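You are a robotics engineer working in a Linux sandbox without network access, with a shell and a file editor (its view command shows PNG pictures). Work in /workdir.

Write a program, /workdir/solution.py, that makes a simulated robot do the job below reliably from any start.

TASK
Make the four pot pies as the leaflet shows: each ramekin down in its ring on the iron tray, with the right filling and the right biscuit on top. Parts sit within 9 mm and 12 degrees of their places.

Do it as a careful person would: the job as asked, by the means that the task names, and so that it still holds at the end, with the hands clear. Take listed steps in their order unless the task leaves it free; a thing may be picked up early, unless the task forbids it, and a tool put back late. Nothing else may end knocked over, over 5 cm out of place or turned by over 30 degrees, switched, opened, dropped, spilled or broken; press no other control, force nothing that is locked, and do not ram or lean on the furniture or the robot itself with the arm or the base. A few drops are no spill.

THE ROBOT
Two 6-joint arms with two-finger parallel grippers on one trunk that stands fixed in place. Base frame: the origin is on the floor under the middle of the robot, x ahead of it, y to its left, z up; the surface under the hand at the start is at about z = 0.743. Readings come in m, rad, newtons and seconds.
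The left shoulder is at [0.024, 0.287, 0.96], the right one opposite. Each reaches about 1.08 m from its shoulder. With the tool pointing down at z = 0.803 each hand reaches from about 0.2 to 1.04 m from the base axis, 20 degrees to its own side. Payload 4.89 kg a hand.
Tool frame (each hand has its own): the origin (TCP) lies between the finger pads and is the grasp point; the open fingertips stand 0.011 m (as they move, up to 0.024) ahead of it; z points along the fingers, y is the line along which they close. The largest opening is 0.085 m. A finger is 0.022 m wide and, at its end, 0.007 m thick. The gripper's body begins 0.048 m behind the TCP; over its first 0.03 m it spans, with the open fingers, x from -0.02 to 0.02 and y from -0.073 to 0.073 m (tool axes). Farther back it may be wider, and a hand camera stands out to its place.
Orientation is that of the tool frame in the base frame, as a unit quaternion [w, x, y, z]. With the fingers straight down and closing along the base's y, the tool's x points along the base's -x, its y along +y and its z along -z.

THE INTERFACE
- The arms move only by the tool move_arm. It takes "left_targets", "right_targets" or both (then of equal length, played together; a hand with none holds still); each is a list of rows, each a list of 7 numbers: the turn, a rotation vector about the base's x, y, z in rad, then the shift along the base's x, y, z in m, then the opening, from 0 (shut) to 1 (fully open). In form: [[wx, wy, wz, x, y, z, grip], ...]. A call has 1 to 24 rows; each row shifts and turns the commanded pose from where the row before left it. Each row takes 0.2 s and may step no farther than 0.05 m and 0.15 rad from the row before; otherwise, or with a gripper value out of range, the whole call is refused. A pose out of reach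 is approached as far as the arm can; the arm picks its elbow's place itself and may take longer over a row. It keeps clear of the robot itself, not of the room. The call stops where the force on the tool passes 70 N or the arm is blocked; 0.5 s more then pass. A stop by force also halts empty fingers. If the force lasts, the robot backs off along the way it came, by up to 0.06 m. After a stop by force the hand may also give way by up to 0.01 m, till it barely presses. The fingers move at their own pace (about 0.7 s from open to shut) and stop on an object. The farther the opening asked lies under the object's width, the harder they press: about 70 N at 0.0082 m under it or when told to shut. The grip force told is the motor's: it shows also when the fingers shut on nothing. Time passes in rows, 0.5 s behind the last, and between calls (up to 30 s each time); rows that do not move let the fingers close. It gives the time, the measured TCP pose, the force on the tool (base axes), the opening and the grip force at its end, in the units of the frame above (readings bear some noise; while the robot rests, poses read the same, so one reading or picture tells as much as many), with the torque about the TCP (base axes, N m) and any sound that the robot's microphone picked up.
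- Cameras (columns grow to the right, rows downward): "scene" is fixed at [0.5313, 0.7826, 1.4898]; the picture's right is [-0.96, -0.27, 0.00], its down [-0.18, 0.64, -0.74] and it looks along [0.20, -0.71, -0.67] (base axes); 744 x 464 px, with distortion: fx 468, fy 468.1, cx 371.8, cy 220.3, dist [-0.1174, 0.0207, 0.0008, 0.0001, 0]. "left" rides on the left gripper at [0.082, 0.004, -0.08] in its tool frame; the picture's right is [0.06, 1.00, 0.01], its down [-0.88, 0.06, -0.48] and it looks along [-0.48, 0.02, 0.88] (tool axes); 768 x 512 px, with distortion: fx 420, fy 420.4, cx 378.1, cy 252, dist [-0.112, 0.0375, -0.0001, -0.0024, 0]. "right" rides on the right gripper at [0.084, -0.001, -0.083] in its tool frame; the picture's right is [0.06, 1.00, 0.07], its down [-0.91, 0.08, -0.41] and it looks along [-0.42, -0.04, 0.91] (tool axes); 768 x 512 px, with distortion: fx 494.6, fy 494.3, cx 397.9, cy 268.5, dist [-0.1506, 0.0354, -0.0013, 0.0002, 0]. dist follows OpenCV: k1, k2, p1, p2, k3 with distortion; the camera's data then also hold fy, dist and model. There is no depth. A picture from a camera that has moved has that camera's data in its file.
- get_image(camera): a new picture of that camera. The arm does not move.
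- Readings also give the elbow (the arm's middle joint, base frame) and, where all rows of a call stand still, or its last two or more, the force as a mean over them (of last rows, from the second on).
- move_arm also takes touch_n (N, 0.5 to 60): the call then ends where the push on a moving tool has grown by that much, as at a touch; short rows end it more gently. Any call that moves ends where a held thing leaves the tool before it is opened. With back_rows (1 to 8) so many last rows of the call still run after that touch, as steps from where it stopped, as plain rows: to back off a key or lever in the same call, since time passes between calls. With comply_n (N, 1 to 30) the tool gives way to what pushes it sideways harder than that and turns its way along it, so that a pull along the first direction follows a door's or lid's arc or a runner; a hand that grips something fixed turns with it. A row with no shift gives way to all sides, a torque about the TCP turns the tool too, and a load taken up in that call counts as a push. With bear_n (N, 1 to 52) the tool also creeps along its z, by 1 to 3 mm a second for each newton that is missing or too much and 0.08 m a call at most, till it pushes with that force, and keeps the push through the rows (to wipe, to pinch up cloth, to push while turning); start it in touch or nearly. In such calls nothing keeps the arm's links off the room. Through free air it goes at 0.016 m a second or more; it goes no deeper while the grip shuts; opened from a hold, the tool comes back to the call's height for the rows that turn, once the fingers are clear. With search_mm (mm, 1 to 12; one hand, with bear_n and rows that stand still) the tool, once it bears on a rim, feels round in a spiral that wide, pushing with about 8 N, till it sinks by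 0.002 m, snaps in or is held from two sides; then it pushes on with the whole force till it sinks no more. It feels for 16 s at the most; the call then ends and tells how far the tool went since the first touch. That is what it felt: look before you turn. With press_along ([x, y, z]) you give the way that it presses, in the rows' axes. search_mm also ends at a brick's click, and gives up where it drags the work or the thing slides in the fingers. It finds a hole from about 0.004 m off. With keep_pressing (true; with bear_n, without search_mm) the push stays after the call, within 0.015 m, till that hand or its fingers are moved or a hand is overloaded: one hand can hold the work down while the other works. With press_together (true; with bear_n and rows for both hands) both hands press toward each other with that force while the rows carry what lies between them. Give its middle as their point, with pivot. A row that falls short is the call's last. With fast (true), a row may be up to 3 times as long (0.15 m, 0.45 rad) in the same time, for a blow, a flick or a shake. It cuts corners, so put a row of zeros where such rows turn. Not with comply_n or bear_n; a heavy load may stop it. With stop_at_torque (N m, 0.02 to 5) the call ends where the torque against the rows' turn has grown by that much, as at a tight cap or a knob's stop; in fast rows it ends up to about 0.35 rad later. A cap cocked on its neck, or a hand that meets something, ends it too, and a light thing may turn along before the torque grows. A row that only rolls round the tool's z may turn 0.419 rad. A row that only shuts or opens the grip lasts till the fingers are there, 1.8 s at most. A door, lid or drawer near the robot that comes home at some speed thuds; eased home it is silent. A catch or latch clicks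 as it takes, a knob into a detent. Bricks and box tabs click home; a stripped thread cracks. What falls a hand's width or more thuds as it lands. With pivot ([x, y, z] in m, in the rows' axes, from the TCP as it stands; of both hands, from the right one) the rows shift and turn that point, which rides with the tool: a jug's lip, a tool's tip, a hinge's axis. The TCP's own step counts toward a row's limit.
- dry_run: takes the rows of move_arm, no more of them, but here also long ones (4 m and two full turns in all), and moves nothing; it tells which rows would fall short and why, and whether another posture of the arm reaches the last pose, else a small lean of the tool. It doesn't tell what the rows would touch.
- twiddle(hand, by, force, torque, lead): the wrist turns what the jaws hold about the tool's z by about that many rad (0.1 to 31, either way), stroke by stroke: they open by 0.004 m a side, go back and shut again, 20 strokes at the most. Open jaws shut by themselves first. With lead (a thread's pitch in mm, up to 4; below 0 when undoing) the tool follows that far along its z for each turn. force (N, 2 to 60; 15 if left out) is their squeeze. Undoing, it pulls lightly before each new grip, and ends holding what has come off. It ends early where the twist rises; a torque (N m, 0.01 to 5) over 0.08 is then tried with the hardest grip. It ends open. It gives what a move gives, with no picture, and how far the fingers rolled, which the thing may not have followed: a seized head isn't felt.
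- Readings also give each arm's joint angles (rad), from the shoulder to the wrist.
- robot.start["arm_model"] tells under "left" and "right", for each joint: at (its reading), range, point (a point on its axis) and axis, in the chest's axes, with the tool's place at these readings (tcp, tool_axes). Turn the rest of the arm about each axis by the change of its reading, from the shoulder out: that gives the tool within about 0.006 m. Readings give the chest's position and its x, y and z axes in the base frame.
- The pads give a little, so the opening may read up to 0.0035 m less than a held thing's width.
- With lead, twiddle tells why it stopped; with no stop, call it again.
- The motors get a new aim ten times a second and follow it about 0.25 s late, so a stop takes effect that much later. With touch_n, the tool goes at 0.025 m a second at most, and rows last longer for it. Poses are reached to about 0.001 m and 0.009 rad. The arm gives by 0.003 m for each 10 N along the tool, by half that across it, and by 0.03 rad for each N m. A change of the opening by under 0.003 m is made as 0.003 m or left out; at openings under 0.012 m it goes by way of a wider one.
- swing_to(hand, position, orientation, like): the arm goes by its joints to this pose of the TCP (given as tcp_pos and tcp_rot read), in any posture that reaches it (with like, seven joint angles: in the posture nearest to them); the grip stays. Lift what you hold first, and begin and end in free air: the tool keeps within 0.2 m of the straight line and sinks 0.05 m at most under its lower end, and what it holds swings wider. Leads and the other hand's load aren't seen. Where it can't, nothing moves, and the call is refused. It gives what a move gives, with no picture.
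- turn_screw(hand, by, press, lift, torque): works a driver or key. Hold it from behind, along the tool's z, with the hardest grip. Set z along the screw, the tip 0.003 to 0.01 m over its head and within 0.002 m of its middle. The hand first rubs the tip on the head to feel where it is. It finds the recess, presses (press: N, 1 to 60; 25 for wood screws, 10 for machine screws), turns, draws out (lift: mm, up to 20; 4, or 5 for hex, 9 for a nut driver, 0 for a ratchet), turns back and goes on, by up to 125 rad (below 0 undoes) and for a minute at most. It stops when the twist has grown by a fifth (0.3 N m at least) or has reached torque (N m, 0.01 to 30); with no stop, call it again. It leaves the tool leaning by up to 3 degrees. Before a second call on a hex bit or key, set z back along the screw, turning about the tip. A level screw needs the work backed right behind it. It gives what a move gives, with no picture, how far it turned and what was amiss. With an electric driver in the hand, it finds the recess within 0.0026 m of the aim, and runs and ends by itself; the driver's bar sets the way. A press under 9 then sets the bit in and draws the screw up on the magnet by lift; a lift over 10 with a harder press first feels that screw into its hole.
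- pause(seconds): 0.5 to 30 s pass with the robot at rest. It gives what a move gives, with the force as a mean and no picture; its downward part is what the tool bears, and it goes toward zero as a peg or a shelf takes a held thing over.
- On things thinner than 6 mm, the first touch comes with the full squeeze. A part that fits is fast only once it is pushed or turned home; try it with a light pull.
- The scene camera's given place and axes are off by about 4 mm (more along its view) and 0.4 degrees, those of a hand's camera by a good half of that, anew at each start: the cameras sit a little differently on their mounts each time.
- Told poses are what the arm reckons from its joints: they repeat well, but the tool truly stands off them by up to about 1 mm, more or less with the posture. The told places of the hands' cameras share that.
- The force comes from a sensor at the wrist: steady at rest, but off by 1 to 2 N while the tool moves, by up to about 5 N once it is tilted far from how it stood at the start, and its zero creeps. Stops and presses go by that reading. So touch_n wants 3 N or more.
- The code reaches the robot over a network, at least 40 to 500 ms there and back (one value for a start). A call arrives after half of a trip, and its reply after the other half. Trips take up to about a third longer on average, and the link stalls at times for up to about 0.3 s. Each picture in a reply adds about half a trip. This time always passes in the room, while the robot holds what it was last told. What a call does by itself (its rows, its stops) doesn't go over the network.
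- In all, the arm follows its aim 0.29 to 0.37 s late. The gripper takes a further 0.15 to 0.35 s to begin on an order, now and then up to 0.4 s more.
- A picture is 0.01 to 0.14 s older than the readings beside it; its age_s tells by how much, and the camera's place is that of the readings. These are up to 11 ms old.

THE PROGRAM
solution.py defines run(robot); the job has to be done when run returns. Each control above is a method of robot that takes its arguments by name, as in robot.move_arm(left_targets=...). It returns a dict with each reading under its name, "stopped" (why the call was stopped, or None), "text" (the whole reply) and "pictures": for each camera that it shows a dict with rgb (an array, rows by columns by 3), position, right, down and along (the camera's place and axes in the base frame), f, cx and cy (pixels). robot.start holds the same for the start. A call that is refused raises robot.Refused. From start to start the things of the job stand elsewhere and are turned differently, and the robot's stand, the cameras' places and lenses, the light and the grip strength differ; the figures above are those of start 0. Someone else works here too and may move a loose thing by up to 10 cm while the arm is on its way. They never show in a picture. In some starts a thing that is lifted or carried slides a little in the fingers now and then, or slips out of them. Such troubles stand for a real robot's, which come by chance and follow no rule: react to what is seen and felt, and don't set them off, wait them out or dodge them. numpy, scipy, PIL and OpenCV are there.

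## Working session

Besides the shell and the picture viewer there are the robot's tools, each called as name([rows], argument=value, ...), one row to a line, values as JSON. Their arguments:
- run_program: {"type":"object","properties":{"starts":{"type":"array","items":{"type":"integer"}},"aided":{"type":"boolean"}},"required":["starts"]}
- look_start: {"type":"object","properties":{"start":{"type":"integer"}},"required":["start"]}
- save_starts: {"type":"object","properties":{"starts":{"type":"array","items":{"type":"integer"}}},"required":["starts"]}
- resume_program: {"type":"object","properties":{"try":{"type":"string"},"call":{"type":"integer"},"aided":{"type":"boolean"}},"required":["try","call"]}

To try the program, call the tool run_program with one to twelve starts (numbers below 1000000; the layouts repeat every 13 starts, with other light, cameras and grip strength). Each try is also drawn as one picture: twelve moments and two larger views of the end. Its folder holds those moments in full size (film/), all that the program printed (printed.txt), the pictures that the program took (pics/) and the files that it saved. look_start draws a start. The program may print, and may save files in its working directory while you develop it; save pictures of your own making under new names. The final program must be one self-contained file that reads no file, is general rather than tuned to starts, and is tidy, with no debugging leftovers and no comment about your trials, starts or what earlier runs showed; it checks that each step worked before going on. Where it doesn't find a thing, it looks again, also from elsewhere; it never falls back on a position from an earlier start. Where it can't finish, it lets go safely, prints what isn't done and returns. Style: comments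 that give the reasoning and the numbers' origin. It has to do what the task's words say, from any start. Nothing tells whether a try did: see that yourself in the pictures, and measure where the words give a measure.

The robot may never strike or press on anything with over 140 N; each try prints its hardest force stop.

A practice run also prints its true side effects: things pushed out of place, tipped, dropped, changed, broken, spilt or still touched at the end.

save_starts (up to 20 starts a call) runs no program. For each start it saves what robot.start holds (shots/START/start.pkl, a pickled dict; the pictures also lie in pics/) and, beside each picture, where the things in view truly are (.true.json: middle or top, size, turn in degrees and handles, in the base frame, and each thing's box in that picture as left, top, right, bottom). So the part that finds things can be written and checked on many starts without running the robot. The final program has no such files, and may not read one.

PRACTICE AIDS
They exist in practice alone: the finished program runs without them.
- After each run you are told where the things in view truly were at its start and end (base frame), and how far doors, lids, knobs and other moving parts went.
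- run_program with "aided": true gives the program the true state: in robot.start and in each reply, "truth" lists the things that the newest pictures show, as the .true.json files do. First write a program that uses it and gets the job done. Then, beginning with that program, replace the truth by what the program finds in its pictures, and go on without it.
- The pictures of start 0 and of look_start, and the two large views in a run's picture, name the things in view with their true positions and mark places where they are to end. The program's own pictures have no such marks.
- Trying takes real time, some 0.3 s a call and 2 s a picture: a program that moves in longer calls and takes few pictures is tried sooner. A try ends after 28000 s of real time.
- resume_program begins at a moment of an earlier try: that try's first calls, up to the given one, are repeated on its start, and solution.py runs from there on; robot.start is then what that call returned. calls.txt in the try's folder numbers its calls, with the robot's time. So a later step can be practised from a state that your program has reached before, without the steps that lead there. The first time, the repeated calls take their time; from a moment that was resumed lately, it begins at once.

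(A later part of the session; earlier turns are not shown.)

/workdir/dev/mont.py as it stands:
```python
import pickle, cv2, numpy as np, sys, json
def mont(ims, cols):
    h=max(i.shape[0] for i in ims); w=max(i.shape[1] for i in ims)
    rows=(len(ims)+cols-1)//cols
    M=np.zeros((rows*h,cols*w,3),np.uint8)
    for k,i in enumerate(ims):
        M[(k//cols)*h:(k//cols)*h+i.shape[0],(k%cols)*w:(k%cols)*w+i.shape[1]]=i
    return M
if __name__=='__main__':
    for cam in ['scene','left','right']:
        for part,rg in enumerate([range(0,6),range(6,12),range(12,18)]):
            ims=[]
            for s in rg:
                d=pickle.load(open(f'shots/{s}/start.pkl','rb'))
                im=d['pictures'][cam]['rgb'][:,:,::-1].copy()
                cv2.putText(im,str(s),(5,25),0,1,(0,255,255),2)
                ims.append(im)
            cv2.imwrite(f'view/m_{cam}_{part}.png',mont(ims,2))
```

View /workdir/view/m_scene_0.png

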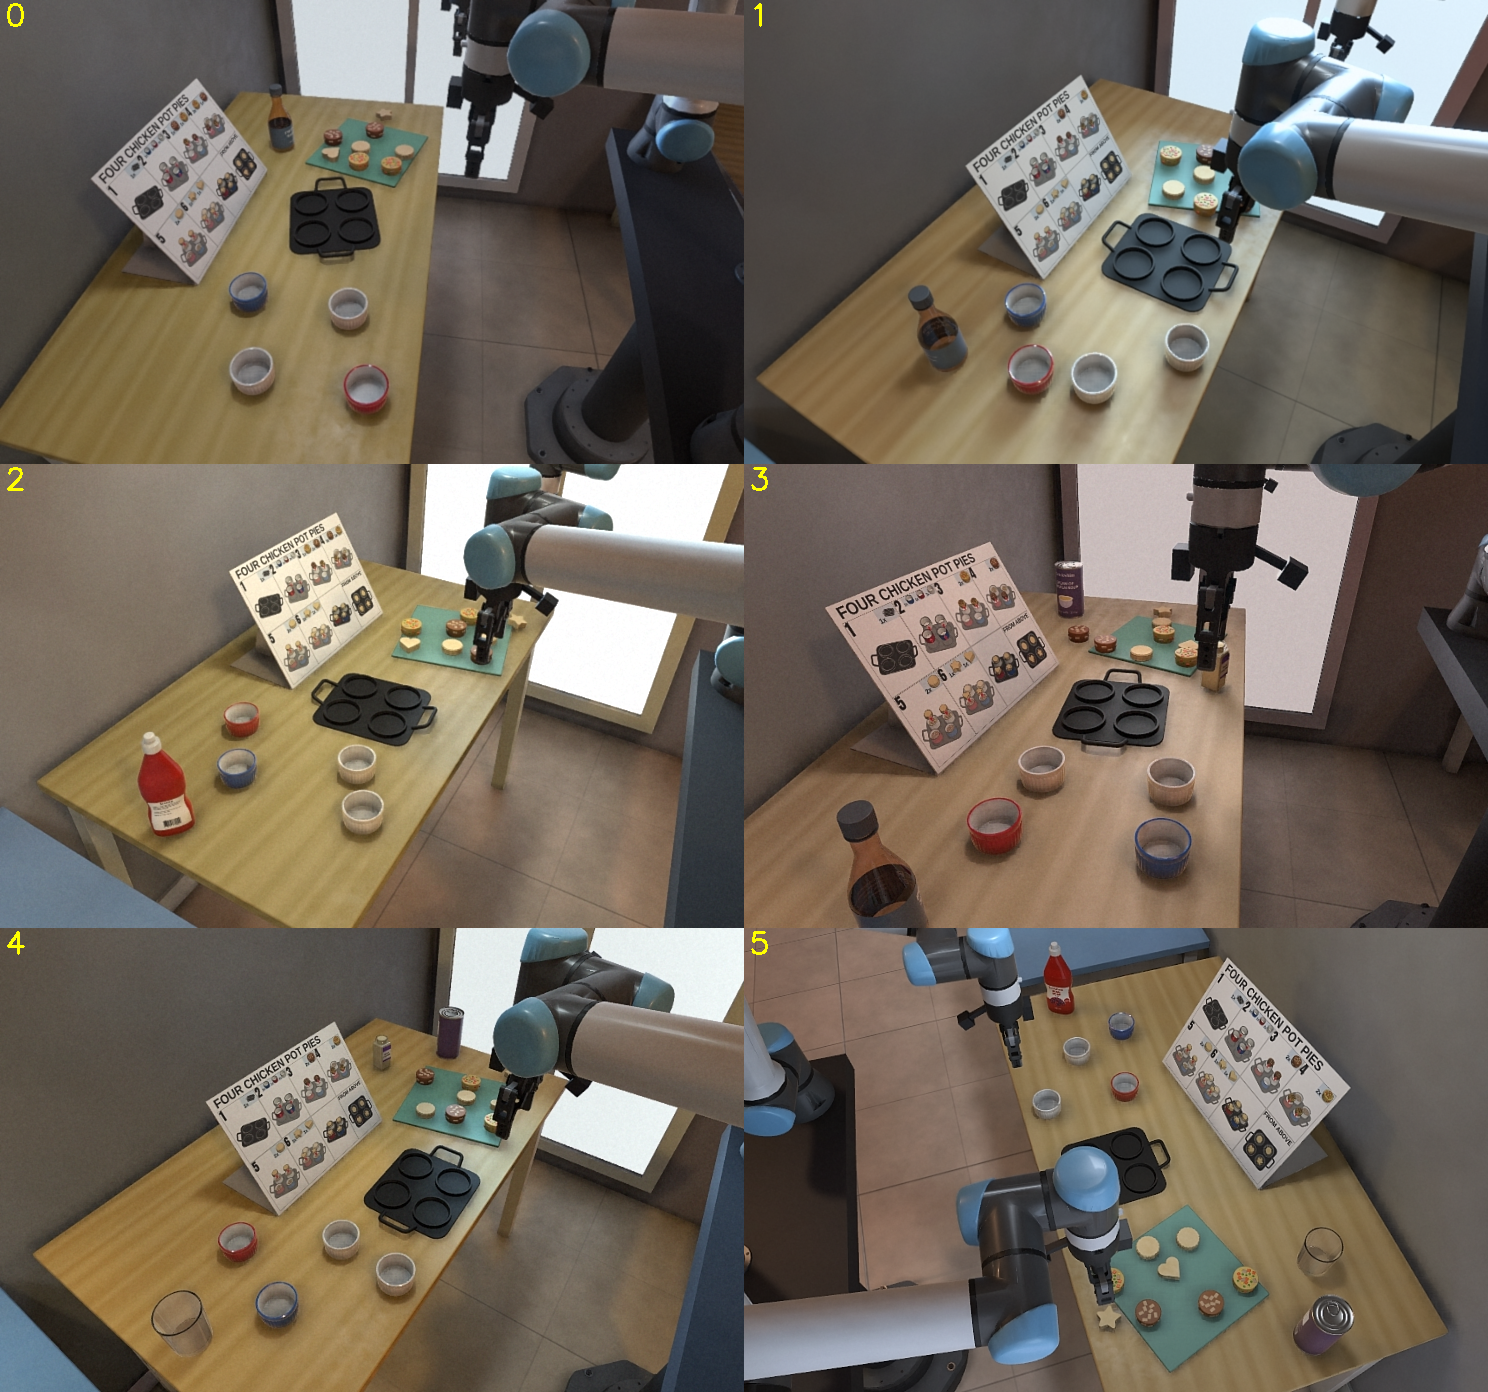

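View /workdir/view/m_scene_1.png

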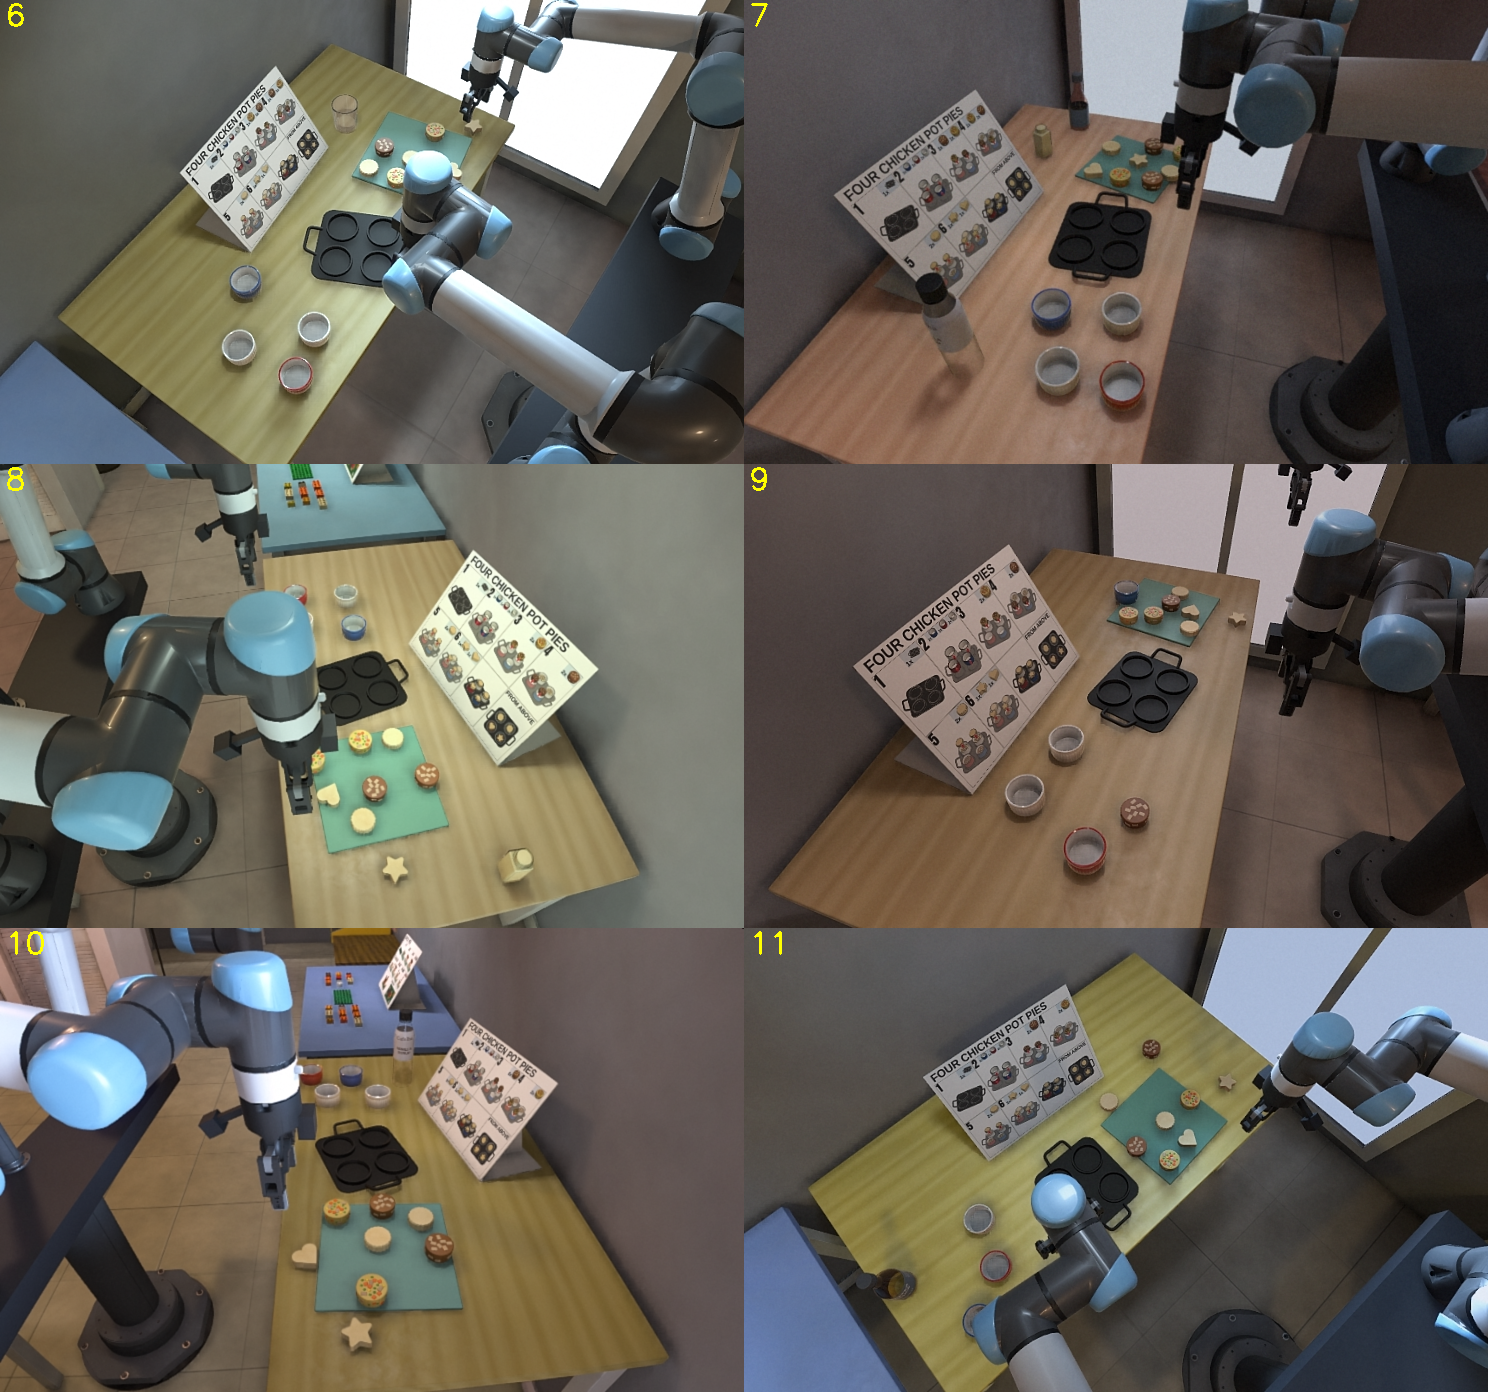

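```bash
cd /workdir; cat > dev/cam.py <<'E'
import numpy as np, cv2, json, pickle
class Cam:
    def __init__(s,p):
        s.rgb=p.get('rgb'); s.pos=np.array(p['position'],float)
        s.R=np.array([p['right'],p['down'],p['along']],float)
        s.K=np.array([[p['f'],0,p['cx']],[0,p.get('fy',p['f']),p['cy']],[0,0,1.]])
        s.dist=np.array(p.get('dist',np.zeros(5)),float)
    def ray(s,uv):
        uv=np.array(uv,float).reshape(-1,1,2)
        n=cv2.undistortPointsIter(uv,s.K,s.dist,None,None,(3,30,1e-9)).reshape(-1,2)
        return np.c_[n,np.ones(len(n))]@s.R
    def onz(s,uv,z):
        r=s.ray(uv); t=(z-s.pos[2])/r[:,2]
        return s.pos+r*t[:,None]
    def proj(s,P):
        P=np.array(P,float); c=(P-s.pos)@s.R.T
        x=c[...,0]/c[...,2]; y=c[...,1]/c[...,2]; r2=x*x+y*y
        k1,k2,p1,p2,k3=s.dist
        g=1+r2*(k1+r2*(k2+r2*k3))
        xd=x*g+2*p1*x*y+p2*(r2+2*x*x); yd=y*g+p1*(r2+2*y*y)+2*p2*x*y
        return np.stack([s.K[0,0]*xd+s.K[0,2],s.K[1,1]*yd+s.K[1,2]],-1)
def loadpic(path):
    p=json.load(open(path.replace('.png','.json')))
    p['rgb']=cv2.imread(path)[:,:,::-1].copy()
    return p
def start(s): return pickle.load(open(f'/workdir/shots/{s}/start.pkl','rb'))
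def truth(s):
    T={}
    for c in ['scene','left','right']:
        for t in json.load(open(f'/workdir/shots/{s}/pics/000_{c}.true.json'))['things']:
            T[(t['name'],tuple(t['centre']))]=t
    return list(T.values())
E
cd dev; python3 - <<'E'
from cam import *
np.set_printoptions(precision=3,suppress=True)
C={0:[(91,179),(196,78),(267,171),(194,283)],1:[(222,165),(337,75),(387,176),(299,279)],2:[(229,106),(337,48),(383,148),(292,225)],3:[(81,143),(247,77),(313,206),(194,310)],5:[(484,30),(607,159),(518,259),(419,133)],8:[(473,86),(599,204),(499,301),(408,180)],9:[(109,202),(264,80),(335,190),(228,330)],11:[(179,150),(324,57),(359,146),(242,233)]}
for s,c in C.items():
    cam=Cam(start(s)['pictures']['scene'])
    z=[t for t in truth(s) if t['name']=='pastry board'][0]['foot_top_z'][0]
    BR,BL=cam.onz(c[2:],z)
    u=(BR-BL)/np.linalg.norm(BR-BL)
    out=[]
    for uv,B in ((c[0],BL),(c[1],BR)):
        r=cam.ray(uv)[0]; t=(B-cam.pos)@u/(r@u); P=cam.pos+t*r; out.append(P)
    v=out[0]-BL
    print(s,BL,BR,'w',round(np.linalg.norm(BR-BL),3),out,'h',round(np.linalg.norm(v),3),'lean',np.degrees(np.arcsin(v[2]/np.linalg.norm(v))).round(1),'yaw',np.degrees(np.arctan2(u[1],u[0])).round(1))
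for s in range(6,13):
    print('==',s)
    for t in truth(s): print('  ',t['name'],t['centre'],t['size'],t['yaw'],t['tilt'])
E
```

```text
0 [1.063 0.278 0.743] [ 1.084 -0.129  0.743] w 0.407 [array([1.209, 0.285, 0.995]), array([ 1.234, -0.122,  1.002])] h 0.291 lean 59.9 yaw -87.0
1 [0.956 0.266 0.738] [ 0.973 -0.126  0.738] w 0.392 [array([1.095, 0.272, 0.986]), array([ 1.11 , -0.12 ,  0.989])] h 0.285 lean 60.8 yaw -87.5
2 [ 1.036 -0.007  0.732] [ 1.002 -0.444  0.732] w 0.439 [array([ 1.188, -0.018,  1.009]), array([ 1.154, -0.456,  1.004])] h 0.316 lean 61.1 yaw -94.4
3 [1.04  0.386 0.736] [ 1.002 -0.012  0.736] w 0.4 [array([1.199, 0.371, 1.   ]), array([ 1.143, -0.026,  1.012])] h 0.309 lean 58.9 yaw -95.5
5 [0.997 0.383 0.733] [ 1.112 -0.059  0.733] w 0.457 [array([1.156, 0.424, 1.012]), array([ 1.266, -0.019,  1.009])] h 0.324 lean 59.6 yaw -75.5
8 [0.984 0.157 0.733] [ 1.116 -0.266  0.733] w 0.443 [array([1.139, 0.205, 1.007]), array([ 1.267, -0.218,  1.007])] h 0.318 lean 59.4 yaw -72.8
9 [1.133 0.299 0.741] [ 1.048 -0.154  0.741] w 0.461 [array([1.29 , 0.269, 1.024]), array([ 1.209, -0.185,  1.018])] h 0.325 lean 60.6 yaw -100.7
11 [1.044 0.279 0.732] [ 1.051 -0.151  0.732] w 0.43 [array([0.407, 0.268, 1.996]), array([ 1.187, -0.149,  0.995])] h 1.415 lean 63.3 yaw -89.0
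== 6
   iron pie tray [0.73, 0.147, 0.76] [0.308, 0.221, 0.027] -151.0 0
   white ramekin [0.78, 0.554, 0.77] [0.078, 0.078, 0.044] -71.0 0
   white ramekin [0.667, 0.407, 0.77] [0.078, 0.078, 0.044] -71.0 0
   red ramekin [0.626, 0.522, 0.77] [0.078, 0.078, 0.044] -2.0 0
   blue ramekin [0.89, 0.417, 0.77] [0.078, 0.078, 0.044] -42.0 0
   gravy filling [0.877, -0.161, 0.771] [0.058, 0.058, 0.029] -102.0 0
   vegetable filling [0.791, -0.305, 0.771] [0.058, 0.058, 0.029] -88.0 0
   vegetable filling [0.78, -0.091, 0.771] [0.058, 0.058, 0.029] 103.0 0
   gravy filling [0.662, -0.129, 0.771] [0.058, 0.058, 0.029] -15.0 0
   round biscuit [0.789, -0.177, 0.766] [0.057, 0.057, 0.02] 44.0 0
   round biscuit [0.869, -0.074, 0.766] [0.057, 0.057, 0.02] -159.0 0
   heart biscuit [0.668, -0.208, 0.766] [0.056, 0.054, 0.02] 149.0 0
   star biscuit [0.713, -0.408, 0.758] [0.057, 0.054, 0.02] 32.0 0
   pastry board [0.794, -0.199, 0.752] [0.284, 0.284, 0.008] -76.0 0
   tumbler [1.041, -0.178, 0.794] [0.08, 0.078, 0.092] -56.0 0
== 7
   iron pie tray [0.843, 0.068, 0.752] [0.322, 0.231, 0.029] -83.0 0
   white ramekin [0.724, 0.298, 0.763] [0.082, 0.082, 0.046] 79.0 0
   white ramekin [0.801, 0.458, 0.763] [0.082, 0.082, 0.046] 168.0 0
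   red ramekin [0.678, 0.451, 0.763] [0.082, 0.082, 0.046] 27.0 0
   blue ramekin [0.868, 0.331, 0.763] [0.082, 0.082, 0.046] 55.0 0
   vegetable filling [0.864, -0.157, 0.762] [0.061, 0.061, 0.03] 126.0 0
   gravy filling [0.772, -0.17, 0.762] [0.061, 0.061, 0.03] 145.0 0
   gravy filling [0.809, -0.347, 0.762] [0.061, 0.061, 0.03] -32.0 0
   vegetable filling [0.715, -0.334, 0.762] [0.061, 0.061, 0.03] -29.0 0
   round biscuit [0.939, -0.306, 0.757] [0.059, 0.059, 0.021] 77.0 0
   round biscuit [0.73, -0.231, 0.757] [0.059, 0.059, 0.021] -48.0 0
   heart biscuit [0.945, -0.17, 0.757] [0.059, 0.057, 0.021] -109.0 0
   star biscuit [0.838, -0.265, 0.757] [0.06, 0.057, 0.021] -140.0 0
   pastry board [0.85, -0.253, 0.743] [0.263, 0.263, 0.007] -102.0 0
== 8
   iron pie tray [0.813, 0.013, 0.744] [0.286, 0.205, 0.025] -165.0 0
   white ramekin [0.681, 0.255, 0.753] [0.073, 0.073, 0.041] -80.0 0
   white ramekin [0.828, 0.362, 0.753] [0.073, 0.073, 0.041] 142.0 0
   red ramekin [0.671, 0.387, 0.753] [0.073, 0.073, 0.041] 26.0 0
   blue ramekin [0.833, 0.216, 0.753] [0.073, 0.073, 0.041] -34.0 0
   vegetable filling [0.681, -0.209, 0.754] [0.054, 0.054, 0.027] -86.0 0
   vegetable filling [0.796, -0.173, 0.754] [0.054, 0.054, 0.027] -145.0 0
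   gravy filling [0.809, -0.298, 0.754] [0.054, 0.054, 0.027] 14.0 0
   gravy filling [0.93, -0.283, 0.754] [0.054, 0.054, 0.027] -78.0 0
   round biscuit [0.774, -0.364, 0.75] [0.053, 0.053, 0.018] -30.0 0
   round biscuit [0.874, -0.172, 0.75] [0.053, 0.053, 0.018] 66.0 0
   heart biscuit [0.712, -0.294, 0.75] [0.052, 0.05, 0.018] 149.0 0
   star biscuit [0.822, -0.474, 0.742] [0.053, 0.05, 0.018] 169.0 0
   pastry board [0.813, -0.277, 0.737] [0.265, 0.265, 0.008] -85.0 0
== 9
   iron pie tray [0.865, -0.062, 0.752] [0.284, 0.204, 0.025] -109.0 0
   white ramekin [0.986, 0.153, 0.761] [0.072, 0.072, 0.04] -137.0 0
   white ramekin [1.023, 0.29, 0.761] [0.072, 0.072, 0.04] -33.0 0
   red ramekin [0.881, 0.371, 0.761] [0.072, 0.072, 0.04] 79.0 0
   blue ramekin [0.986, -0.416, 0.769] [0.072, 0.072, 0.04] 18.0 0
   vegetable filling [0.89, -0.332, 0.763] [0.054, 0.054, 0.027] 67.0 0
   vegetable filling [0.957, -0.314, 0.763] [0.054, 0.054, 0.027] -148.0 0
   gravy filling [0.815, 0.275, 0.755] [0.054, 0.054, 0.027] -34.0 0
   gravy filling [0.853, -0.402, 0.763] [0.054, 0.054, 0.027] -173.0 0
   round biscuit [0.786, -0.302, 0.758] [0.052, 0.052, 0.018] -144.0 0
   round biscuit [0.834, -0.467, 0.758] [0.052, 0.052, 0.018] -18.0 0
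   heart biscuit [0.79, -0.382, 0.758] [0.052, 0.05, 0.018] -11.0 0
   star biscuit [0.66, -0.383, 0.75] [0.053, 0.05, 0.018] -4.0 0
   pastry board [0.867, -0.393, 0.745] [0.252, 0.252, 0.008] -104.0 0
== 10
   iron pie tray [0.827, 0.103, 0.743] [0.32, 0.23, 0.028] -68.0 0
   white ramekin [0.709, 0.393, 0.753] [0.082, 0.082, 0.045] -127.0 0
   white ramekin [0.873, 0.385, 0.753] [0.082, 0.082, 0.045] -164.0 0
   red ramekin [0.643, 0.54, 0.753] [0.082, 0.082, 0.045] -44.0 0
   blue ramekin [0.784, 0.529, 0.753] [0.082, 0.082, 0.045] 3.0 0
   gravy filling [0.866, -0.113, 0.753] [0.061, 0.061, 0.03] 132.0 0
   gravy filling [0.981, -0.238, 0.753] [0.061, 0.061, 0.03] -101.0 0
   vegetable filling [0.761, -0.13, 0.753] [0.061, 0.061, 0.03] 7.0 0
   vegetable filling [0.836, -0.341, 0.753] [0.061, 0.061, 0.03] -175.0 0
   round biscuit [0.852, -0.207, 0.748] [0.059, 0.059, 0.02] 4.0 0
   round biscuit [0.952, -0.148, 0.748] [0.059, 0.059, 0.02] -95.0 0
   heart biscuit [0.704, -0.253, 0.74] [0.058, 0.056, 0.02] 44.0 0
   star biscuit [0.811, -0.426, 0.74] [0.059, 0.056, 0.02] -130.0 0
   pastry board [0.868, -0.229, 0.734] [0.286, 0.286, 0.008] -90.0 0
== 11
   iron pie tray [0.812, 0.107, 0.744] [0.292, 0.21, 0.026] 3.0 0
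   white ramekin [0.664, 0.328, 0.753] [0.074, 0.074, 0.041] 86.0 0
   white ramekin [0.909, 0.38, 0.753] [0.074, 0.074, 0.041] -163.0 0
   red ramekin [0.784, 0.412, 0.753] [0.074, 0.074, 0.041] 24.0 0
   blue ramekin [0.705, 0.513, 0.753] [0.074, 0.074, 0.041] 0.0 0
   gravy filling [0.805, -0.064, 0.754] [0.055, 0.055, 0.027] -141.0 0
   gravy filling [1.02, -0.311, 0.746] [0.055, 0.055, 0.027] -163.0 0
   vegetable filling [0.719, -0.107, 0.754] [0.055, 0.055, 0.027] -32.0 0
   vegetable filling [0.818, -0.278, 0.754] [0.055, 0.055, 0.027] 65.0 0
   round biscuit [0.815, -0.18, 0.749] [0.054, 0.054, 0.019] -101.0 0
   round biscuit [0.965, -0.098, 0.742] [0.054, 0.054, 0.019] 122.0 0
   heart biscuit [0.729, -0.192, 0.749] [0.053, 0.051, 0.019] -79.0 0
   star biscuit [0.796, -0.412, 0.742] [0.054, 0.051, 0.019] -151.0 0
   pastry board [0.815, -0.18, 0.736] [0.26, 0.26, 0.008] -82.0 0
== 12
   iron pie tray [0.842, -0.13, 0.75] [0.322, 0.231, 0.029] 179.0 0
   white ramekin [0.687, 0.374, 0.761] [0.082, 0.082, 0.046] 50.0 0
   white ramekin [0.973, 0.193, 0.761] [0.082, 0.082, 0.046] -63.0 0
   red ramekin [0.872, -0.445, 0.769] [0.082, 0.082, 0.046] 48.0 0
   blue ramekin [0.677, 0.112, 0.761] [0.082, 0.082, 0.046] -9.0 0
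   vegetable filling [0.684, -0.51, 0.761] [0.061, 0.061, 0.03] -91.0 0
   vegetable filling [0.675, -0.422, 0.761] [0.061, 0.061, 0.03] 127.0 0
   gravy filling [0.821, 0.231, 0.753] [0.061, 0.061, 0.03] 56.0 0
   gravy filling [0.78, -0.503, 0.761] [0.061, 0.061, 0.03] 148.0 0
   round biscuit [0.757, -0.415, 0.756] [0.059, 0.059, 0.02] 17.0 0
   round biscuit [0.678, -0.347, 0.756] [0.059, 0.059, 0.02] -75.0 0
   heart biscuit [0.879, -0.295, 0.756] [0.059, 0.056, 0.02] 25.0 0
   star biscuit [0.749, -0.297, 0.756] [0.06, 0.057, 0.02] 25.0 0
   hot sauce bottle [0.757, -0.644, 0.834] [0.067, 0.067, 0.191] -102.0 0
   pastry board [0.768, -0.409, 0.742] [0.276, 0.276, 0.008] -88.0 0
```

```bash
cd /workdir; cat > solution.py <<'E'
import numpy as np
from scipy.spatial.transform import Rotation as Rot
DOWN=Rot.from_quat([0,1,0,0])
def ori(yaw=0,pitch=0):
    return Rot.from_euler('z',yaw)*Rot.from_euler('y',-pitch)*DOWN
class Arm:
    def __init__(s,robot,name):
        s.r=robot; s.n=name; s.upd(robot.start); s.p=s.mp.copy(); s.R=s.mR; s.g=1.0
    def upd(s,d):
        s.d=d; s.mp=np.array(d[s.n+'_tcp_pos']); q=d[s.n+'_tcp_rot']; s.mR=Rot.from_quat([q[1],q[2],q[3],q[0]])
    def go(s,p,R=None,**kw):
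        R=s.R if R is None else R
        dp=np.array(p)-s.p; w=(R*s.R.inv()).as_rotvec()
        n=int(max(1,np.ceil(np.linalg.norm(dp)/.045),np.ceil(np.linalg.norm(w)/.14)))
        rows=[[*(w/n),*(dp/n),s.g]]*n
        for i in range(0,n,24):
            d=s.r.move_arm(**{s.n+'_targets':rows[i:i+24]},**kw)
        s.upd(d); s.p=np.array(p,float); s.R=R
        print(s.n,p,s.mp,d['stopped'],list(d['pictures']))
        return d
def run(robot):
    L=Arm(robot,'left'); R=Arm(robot,'right')
    d=L.go([0.85,0.08,1.1],ori(0,np.radians(31)))
    print(d['text'])
    d=robot.get_image(camera='left'); print(d['text'], list(d))
    L.go([0.93,0.08,1.05],ori(0,np.radians(31)))
    robot.get_image(camera='left')
    L.go([1.0,-0.02,0.93],ori(0,np.radians(31)))
    robot.get_image(camera='left')
    L.go([1.0,0.18,0.93],ori(0,np.radians(31)))
    robot.get_image(camera='left')
    L.go([1.06,0.18,1.04],ori(0,np.radians(31)))
    robot.get_image(camera='left')
    L.go([1.06,-0.02,1.04],ori(0,np.radians(31)))
    robot.get_image(camera='left')
    L.go([0.82,0.0,1.0],ori(0,0))
    robot.get_image(camera='left')
    L.go([0.88,0.0,0.95],ori(0,np.radians(-25)))
    robot.get_image(camera='left')
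    L.go([0.724,0.264,0.85],ori(0,0))
    robot.get_image(camera='left')
    R.go([0.84,-0.3,1.0],ori(0,np.radians(-15)))
    robot.get_image(camera='right')
    R.go([0.9,-0.24,0.85],ori(0,0))
    robot.get_image(camera='right')
    d=robot.dry_run(left_targets=[[0,0,0,0.4,0,0,1],[0,0,0,0,-.6,0,1]]); print(d)
    robot.get_image(camera='scene')
E
```

```text
(no output)
```

run_program(starts=[0], aided=true)

```text
start 0: the program ran to its end; ended at 27 s after 24 calls; force stops 0; side effects: none; picture: runs/003_start0/film.png
truly, at the start (base frame, m): iron pie tray middle [0.848, 0.003, 0.754], turned -68.0 degrees; white ramekin middle [0.724, 0.264, 0.764], turned -20.0 degrees; white ramekin middle [0.843, 0.44, 0.764], turned -124.0 degrees; red ramekin middle [0.644, 0.417, 0.764], turned -72.0 degrees; blue ramekin middle [0.928, 0.28, 0.764], turned -74.0 degrees; vegetable filling middle [0.759, -0.216, 0.765], turned 69.0 degrees; gravy filling middle [0.85, -0.381, 0.765], turned 179.0 degrees; gravy filling middle [0.956, -0.309, 0.765], turned -94.0 degrees; vegetable filling middle [0.848, -0.212, 0.765], turned -95.0 degrees; round biscuit middle [0.865, -0.284, 0.76], turned -43.0 degrees; round biscuit middle [0.741, -0.297, 0.76], turned 149.0 degrees; heart biscuit middle [0.932, -0.237, 0.76], turned -29.0 degrees; star biscuit middle [0.849, -0.501, 0.752], turned 67.0 degrees; pastry board middle [0.846, -0.304, 0.747], turned -98.0 degrees
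truly, at the end (base frame, m): iron pie tray middle [0.848, 0.003, 0.754], turned -68.0 degrees; white ramekin middle [0.724, 0.264, 0.764], turned -20.0 degrees; white ramekin middle [0.843, 0.44, 0.764], turned -124.0 degrees; red ramekin middle [0.644, 0.417, 0.764], turned -72.0 degrees; blue ramekin middle [0.928, 0.28, 0.764], turned -74.0 degrees; vegetable filling middle [0.759, -0.216, 0.765], turned 69.0 degrees; gravy filling middle [0.85, -0.381, 0.765], turned 179.0 degrees; gravy filling middle [0.956, -0.309, 0.765], turned -94.0 degrees; vegetable filling middle [0.848, -0.212, 0.765], turned -95.0 degrees; round biscuit middle [0.865, -0.284, 0.76], turned -43.0 degrees; round biscuit middle [0.741, -0.297, 0.76], turned 149.0 degrees; heart biscuit middle [0.932, -0.237, 0.76], turned -29.0 degrees; star biscuit middle [0.849, -0.501, 0.752], turned 67.0 degrees; pastry board middle [0.846, -0.304, 0.747], turned -98.0 degrees; hot sauce bottle middle [1.095, -0.259, 0.839], turned -95.0 degrees; pot pie leaflet middle [1.164, 0.081, 0.874], turned -85.0 degrees
 1: joint 3 at its end (1 is at the shoulder); short by 0.077 m and 0.0 rad; no clear posture reaches the last pose from here)', 'truth': [{'name': 'iron pie tray', 'centre': [0.848, 0.003, 0.754], 'size': [0.291, 0.209, 0.026], 'yaw': -68.0, 'tilt': 0, 'foot_top_z': [0.741, 0.767]}, {'name': 'white ramekin', 'centre': [0.724, 0.264, 0.764], 'size': [0.074, 0.074, 0.041], 'yaw': -20.0, 'tilt': 0, 'foot_top_z': [0.743, 0.784]}, {'name': 'white ramekin', 'centre': [0.843, 0.44, 0.764], 'size': [0.074, 0.074, 0.041], 'yaw': -124.0, 'tilt': 0, 'foot_top_z': [0.743, 0.784]}, {'name': 'red ramekin', 'centre': [0.644, 0.417, 0.764], 'size': [0.074, 0.074, 0.041], 'yaw': -72.0, 'tilt': 0, 'foot_top_z':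 [0.743, 0.784]}, {'name': 'blue ramekin', 'centre': [0.928, 0.28, 0.764], 'size': [0.074, 0.074, 0.041], 'yaw': -74.0, 'tilt': 0, 'foot_top_z': [0.743, 0.784]}, {'name': 'vegetable filling', 'centre': [0.759, -0.216, 0.765], 'size': [0.055, 0.055, 0.027], 'yaw': 69.0, 'tilt': 0, 'foot_top_z': [0.751, 0.778]}, {'name': 'gravy filling', 'centre': [0.85, -0.381, 0.765], 'size': [0.055, 0.055, 0.027], 'yaw': 179.0, 'tilt': 0, 'foot_top_z': [0.751, 0.778]}, {'name': 'gravy filling', 'centre': [0.956, -0.309, 0.765], 'size': [0.055, 0.055, 0.027], 'yaw': -94.0, 'tilt': 0, 'foot_top_z': [0.751, 0.778]}, {'name': 'vegetable filling', 'centre': [0.848, -0.212, 0.765], 'size': [0.055, 0.055, 0.027], 'yaw': -95.0, 'tilt': 0, 'foot_top_z': [0.751, 0.778]}, {'name': 'round biscuit', 'centre': [0.865, -0.284, 0.76], 'size': [0.054, 0.054, 0.019], 'yaw': -43.0, 'tilt': 0, 'foot_top_z': [0.751, 0.77]}, {'name': 'round biscuit', 'centre': [0.741, -0.297, 0.76], 'size': [0.054, 0.054, 0.019], 'yaw': 149.0, 'tilt': 0, 'foot_top_z': [0.751, 0.77]}, {'name': 'heart biscuit', 'centre': [0.932, -0.237, 0.76], 'size': [0.053, 0.051, 0.019], 'yaw': -29.0, 'tilt': 0, 'foot_top_z': [0.751, 0.77]}, {'name': 'star biscuit', 'centre': [0.849, -0.501, 0.752], 'size': [0.054, 0.051, 0.019], 'yaw': 67.0, 'tilt': 0, 'foot_top_z': [0.743, 0.761]}, {'name': 'pastry board', 'centre': [0.846, -0.304, 0.747], 'size': [0.269, 0.269, 0.008], 'yaw': -98.0, 'tilt': 0, 'foot_top_z': [0.743, 0.751]}, {'name': 'hot sauce bottle', 'centre': [1.095, -0.259, 0.839], 'size': [0.067, 0.067, 0.191], 'yaw': -95.0, 'tilt': 0, 'foot_top_z': [0.743, 0.934]}, {'name': 'pot pie leaflet', 'centre': [1.164, 0.081, 0.874], 'size': [0.416, 0.191, 0.263], 'yaw': -85.0, 'tilt': 0, 'foot_top_z': [0.743, 1.006]}], 'pictures': {}}
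```

```bash
cd /workdir; cut -c1-600 runs/003_start0/printed.txt; ls runs/003_start0 runs/003_start0/pics runs/003_start0/film; cat runs/003_start0/calls.txt | cut -c1-200
```

```text
left [0.85, 0.08, 1.1] [0.8493 0.0791 1.1004] None []
time_s: 2.3
left_tcp_pos: [0.8493, 0.0791, 1.1004]
left_tcp_rot: [0.264, 0.001, 0.965, 0.0]
left_force: [-0.2, 0.8, 0.1]
left_wrist_torque: [-0.09, -0.07, -0.05]
left_grip_width: 0.0853
left_gripper_force: 0.1
left_joint angles: [0.293, 0.656, 0.0, 1.012, 2.183, 1.719, 0.251]
left_elbow: [0.3061, 0.3381, 1.297]
right_tcp_pos: [0.6275, -0.3565, 1.0615]
right_tcp_rot: [0.001, 0.0, 1.0, 0.0]
right_force: [-0.7, 0.1, -0.1]
right_wrist_torque: [0.01, -0.08, 0.0]
right_grip_width: 0.0853
right_gripper_force: 0.1
right_joint angles: [-0.126, 0.166, 0.0, 1.6, 1.768, 1.571, -0.126]
right_elbow: [0.13, -0.4221, 1.3789]
left joints allow a turn about the tool's z of: [3.316, -2.793]
chest position: [-0.0002, -0.0001, 0.96]
chest axes: [[1.0, -0.0001, 0.0002], [0.0001, 1.0, 0.0], [-0.0002, 0.0, 1.0]]
taken ['stopped', 'text', 'taken', 'truth', 'pictures']
left [0.93, 0.08, 1.05] [0.9294 0.0794 1.0503] None []
left [1.0, -0.02, 0.93] [0.9822 0.0048 0.9579] None []
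left [1.0, 0.18, 0.93] [0.9816 0.2037 0.9589] None []
left [1.06, 0.18, 1.04] [1.0324 0.2046 1.0529] None []
left [1.06, -0.02, 1.04] [1.031  0.1948 1.0522] None []
left [0.82, 0.0, 1.0] [0.7908 0.2148 1.0122] None []
left [0.88, 0.0, 0.95] [0.8354 0.215  0.9749] None []
left [0.724, 0.264, 0.85] [0.6784 0.4794 0.8749] None []
right [0.84, -0.3, 1.0] [ 0.8393 -0.3004  1.0012] None []
right [0.9, -0.24, 0.85] [ 0.8998 -0.2402  0.8507] None []
{'stopped': None, 'text': 'left hand would fall short: row 1, 2 (row 1: joint 3 at its end (1 is at the shoulder); short by 0.077 m and 0.0 rad; no clear posture reaches the last pose from here)', 'left hand would fall short': 'row 1, 2 (row 1: joint 3 at its end (1 is at the shoulder); short by 0.077 m and 0.0 rad; no clear posture reaches the last pose from here)', 'truth': [{'name': 'iron pie tray', 'centre': [0.848, 0.003, 0.754], 'size': [0.291, 0.209, 0.026], 'yaw': -68.0, 'tilt': 0, 'foot_top_z': [0.741, 0.767]}, {'name': 'white ramekin', 'centre': [0.724, 0.264, 0.764], 'size': [0.074,
runs/003_start0:
calls.txt
film
film.png
pics
printed.txt
solution.py

runs/003_start0/film:
00_0s.png
01_6s.png
02_6s.png
03_12s.png
04_12s.png
05_17s.png
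06_17s.png
07_23s.png
08_23s.png
09_27s.png
10_27s.png
11_27s.png

runs/003_start0/pics:
000_left.json
000_left.png
000_right.json
000_right.png
000_scene.json
000_scene.png
002_left.json
002_left.png
004_left.json
004_left.png
007_left.json
007_left.png
009_left.json
009_left.png
011_left.json
011_left.png
014_left.json
014_left.png
016_left.json
016_left.png
019_left.json
019_left.png
021_left.json
021_left.png
024_right.json
024_right.png
026_right.json
026_right.png
028_scene.json
028_scene.png
1 2.3 s move_arm
2 2.6 s get_image
3 4.1 s move_arm
4 4.4 s get_image
5 6.2 s move_arm
6 6.4 s get_image
7 8.5 s move_arm
8 8.7 s get_image
9 10.4 s move_arm
10 10.7 s get_image
11 11.8 s move_arm
12 12.0 s get_image
13 14.3 s move_arm
14 14.5 s get_image
15 16.8 s move_arm
16 17.1 s get_image
17 19.9 s move_arm
18 20.2 s get_image
19 23.1 s move_arm
20 23.4 s get_image
21 25.9 s move_arm
22 26.2 s get_image
23 26.6 s dry_run
24 26.8 s get_image
```

View /workdir/runs/003_start0/film.png

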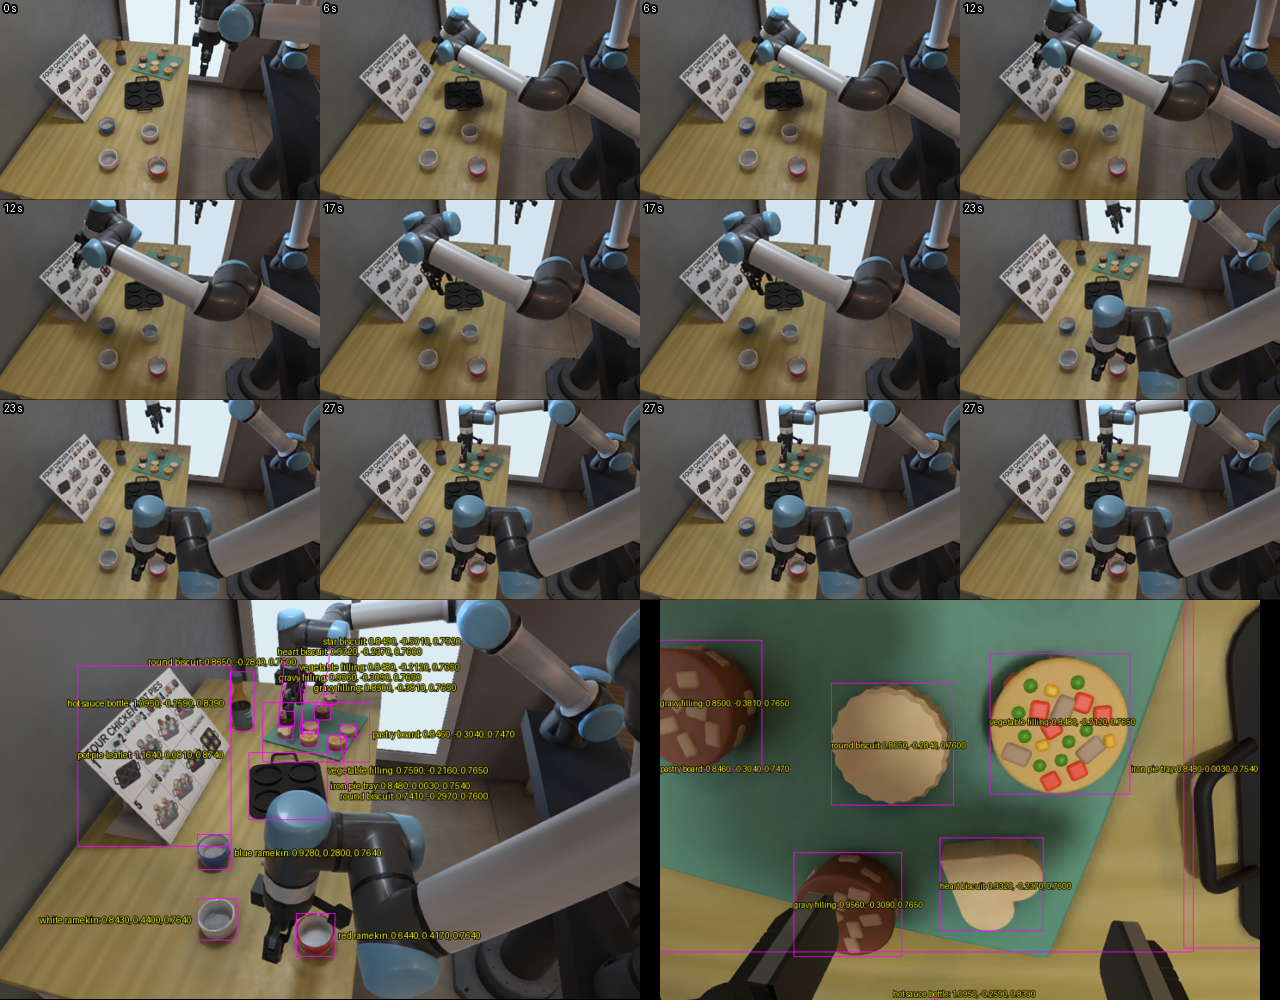

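```bash
cd /workdir; python3 - <<'E'
import cv2,sys
sys.path.insert(0,'dev')
from mont import mont
p='runs/003_start0/pics/'
r=lambda n: cv2.rotate(cv2.imread(p+n+'.png'),cv2.ROTATE_180)
cv2.imwrite('view/a.png',cv2.resize(r('004_left'),None,fx=2,fy=2,interpolation=cv2.INTER_CUBIC))
cv2.imwrite('view/b.png',mont([r(n) for n in ['002_left','007_left','009_left','011_left']],2))
E
```

```text
(no output)
```

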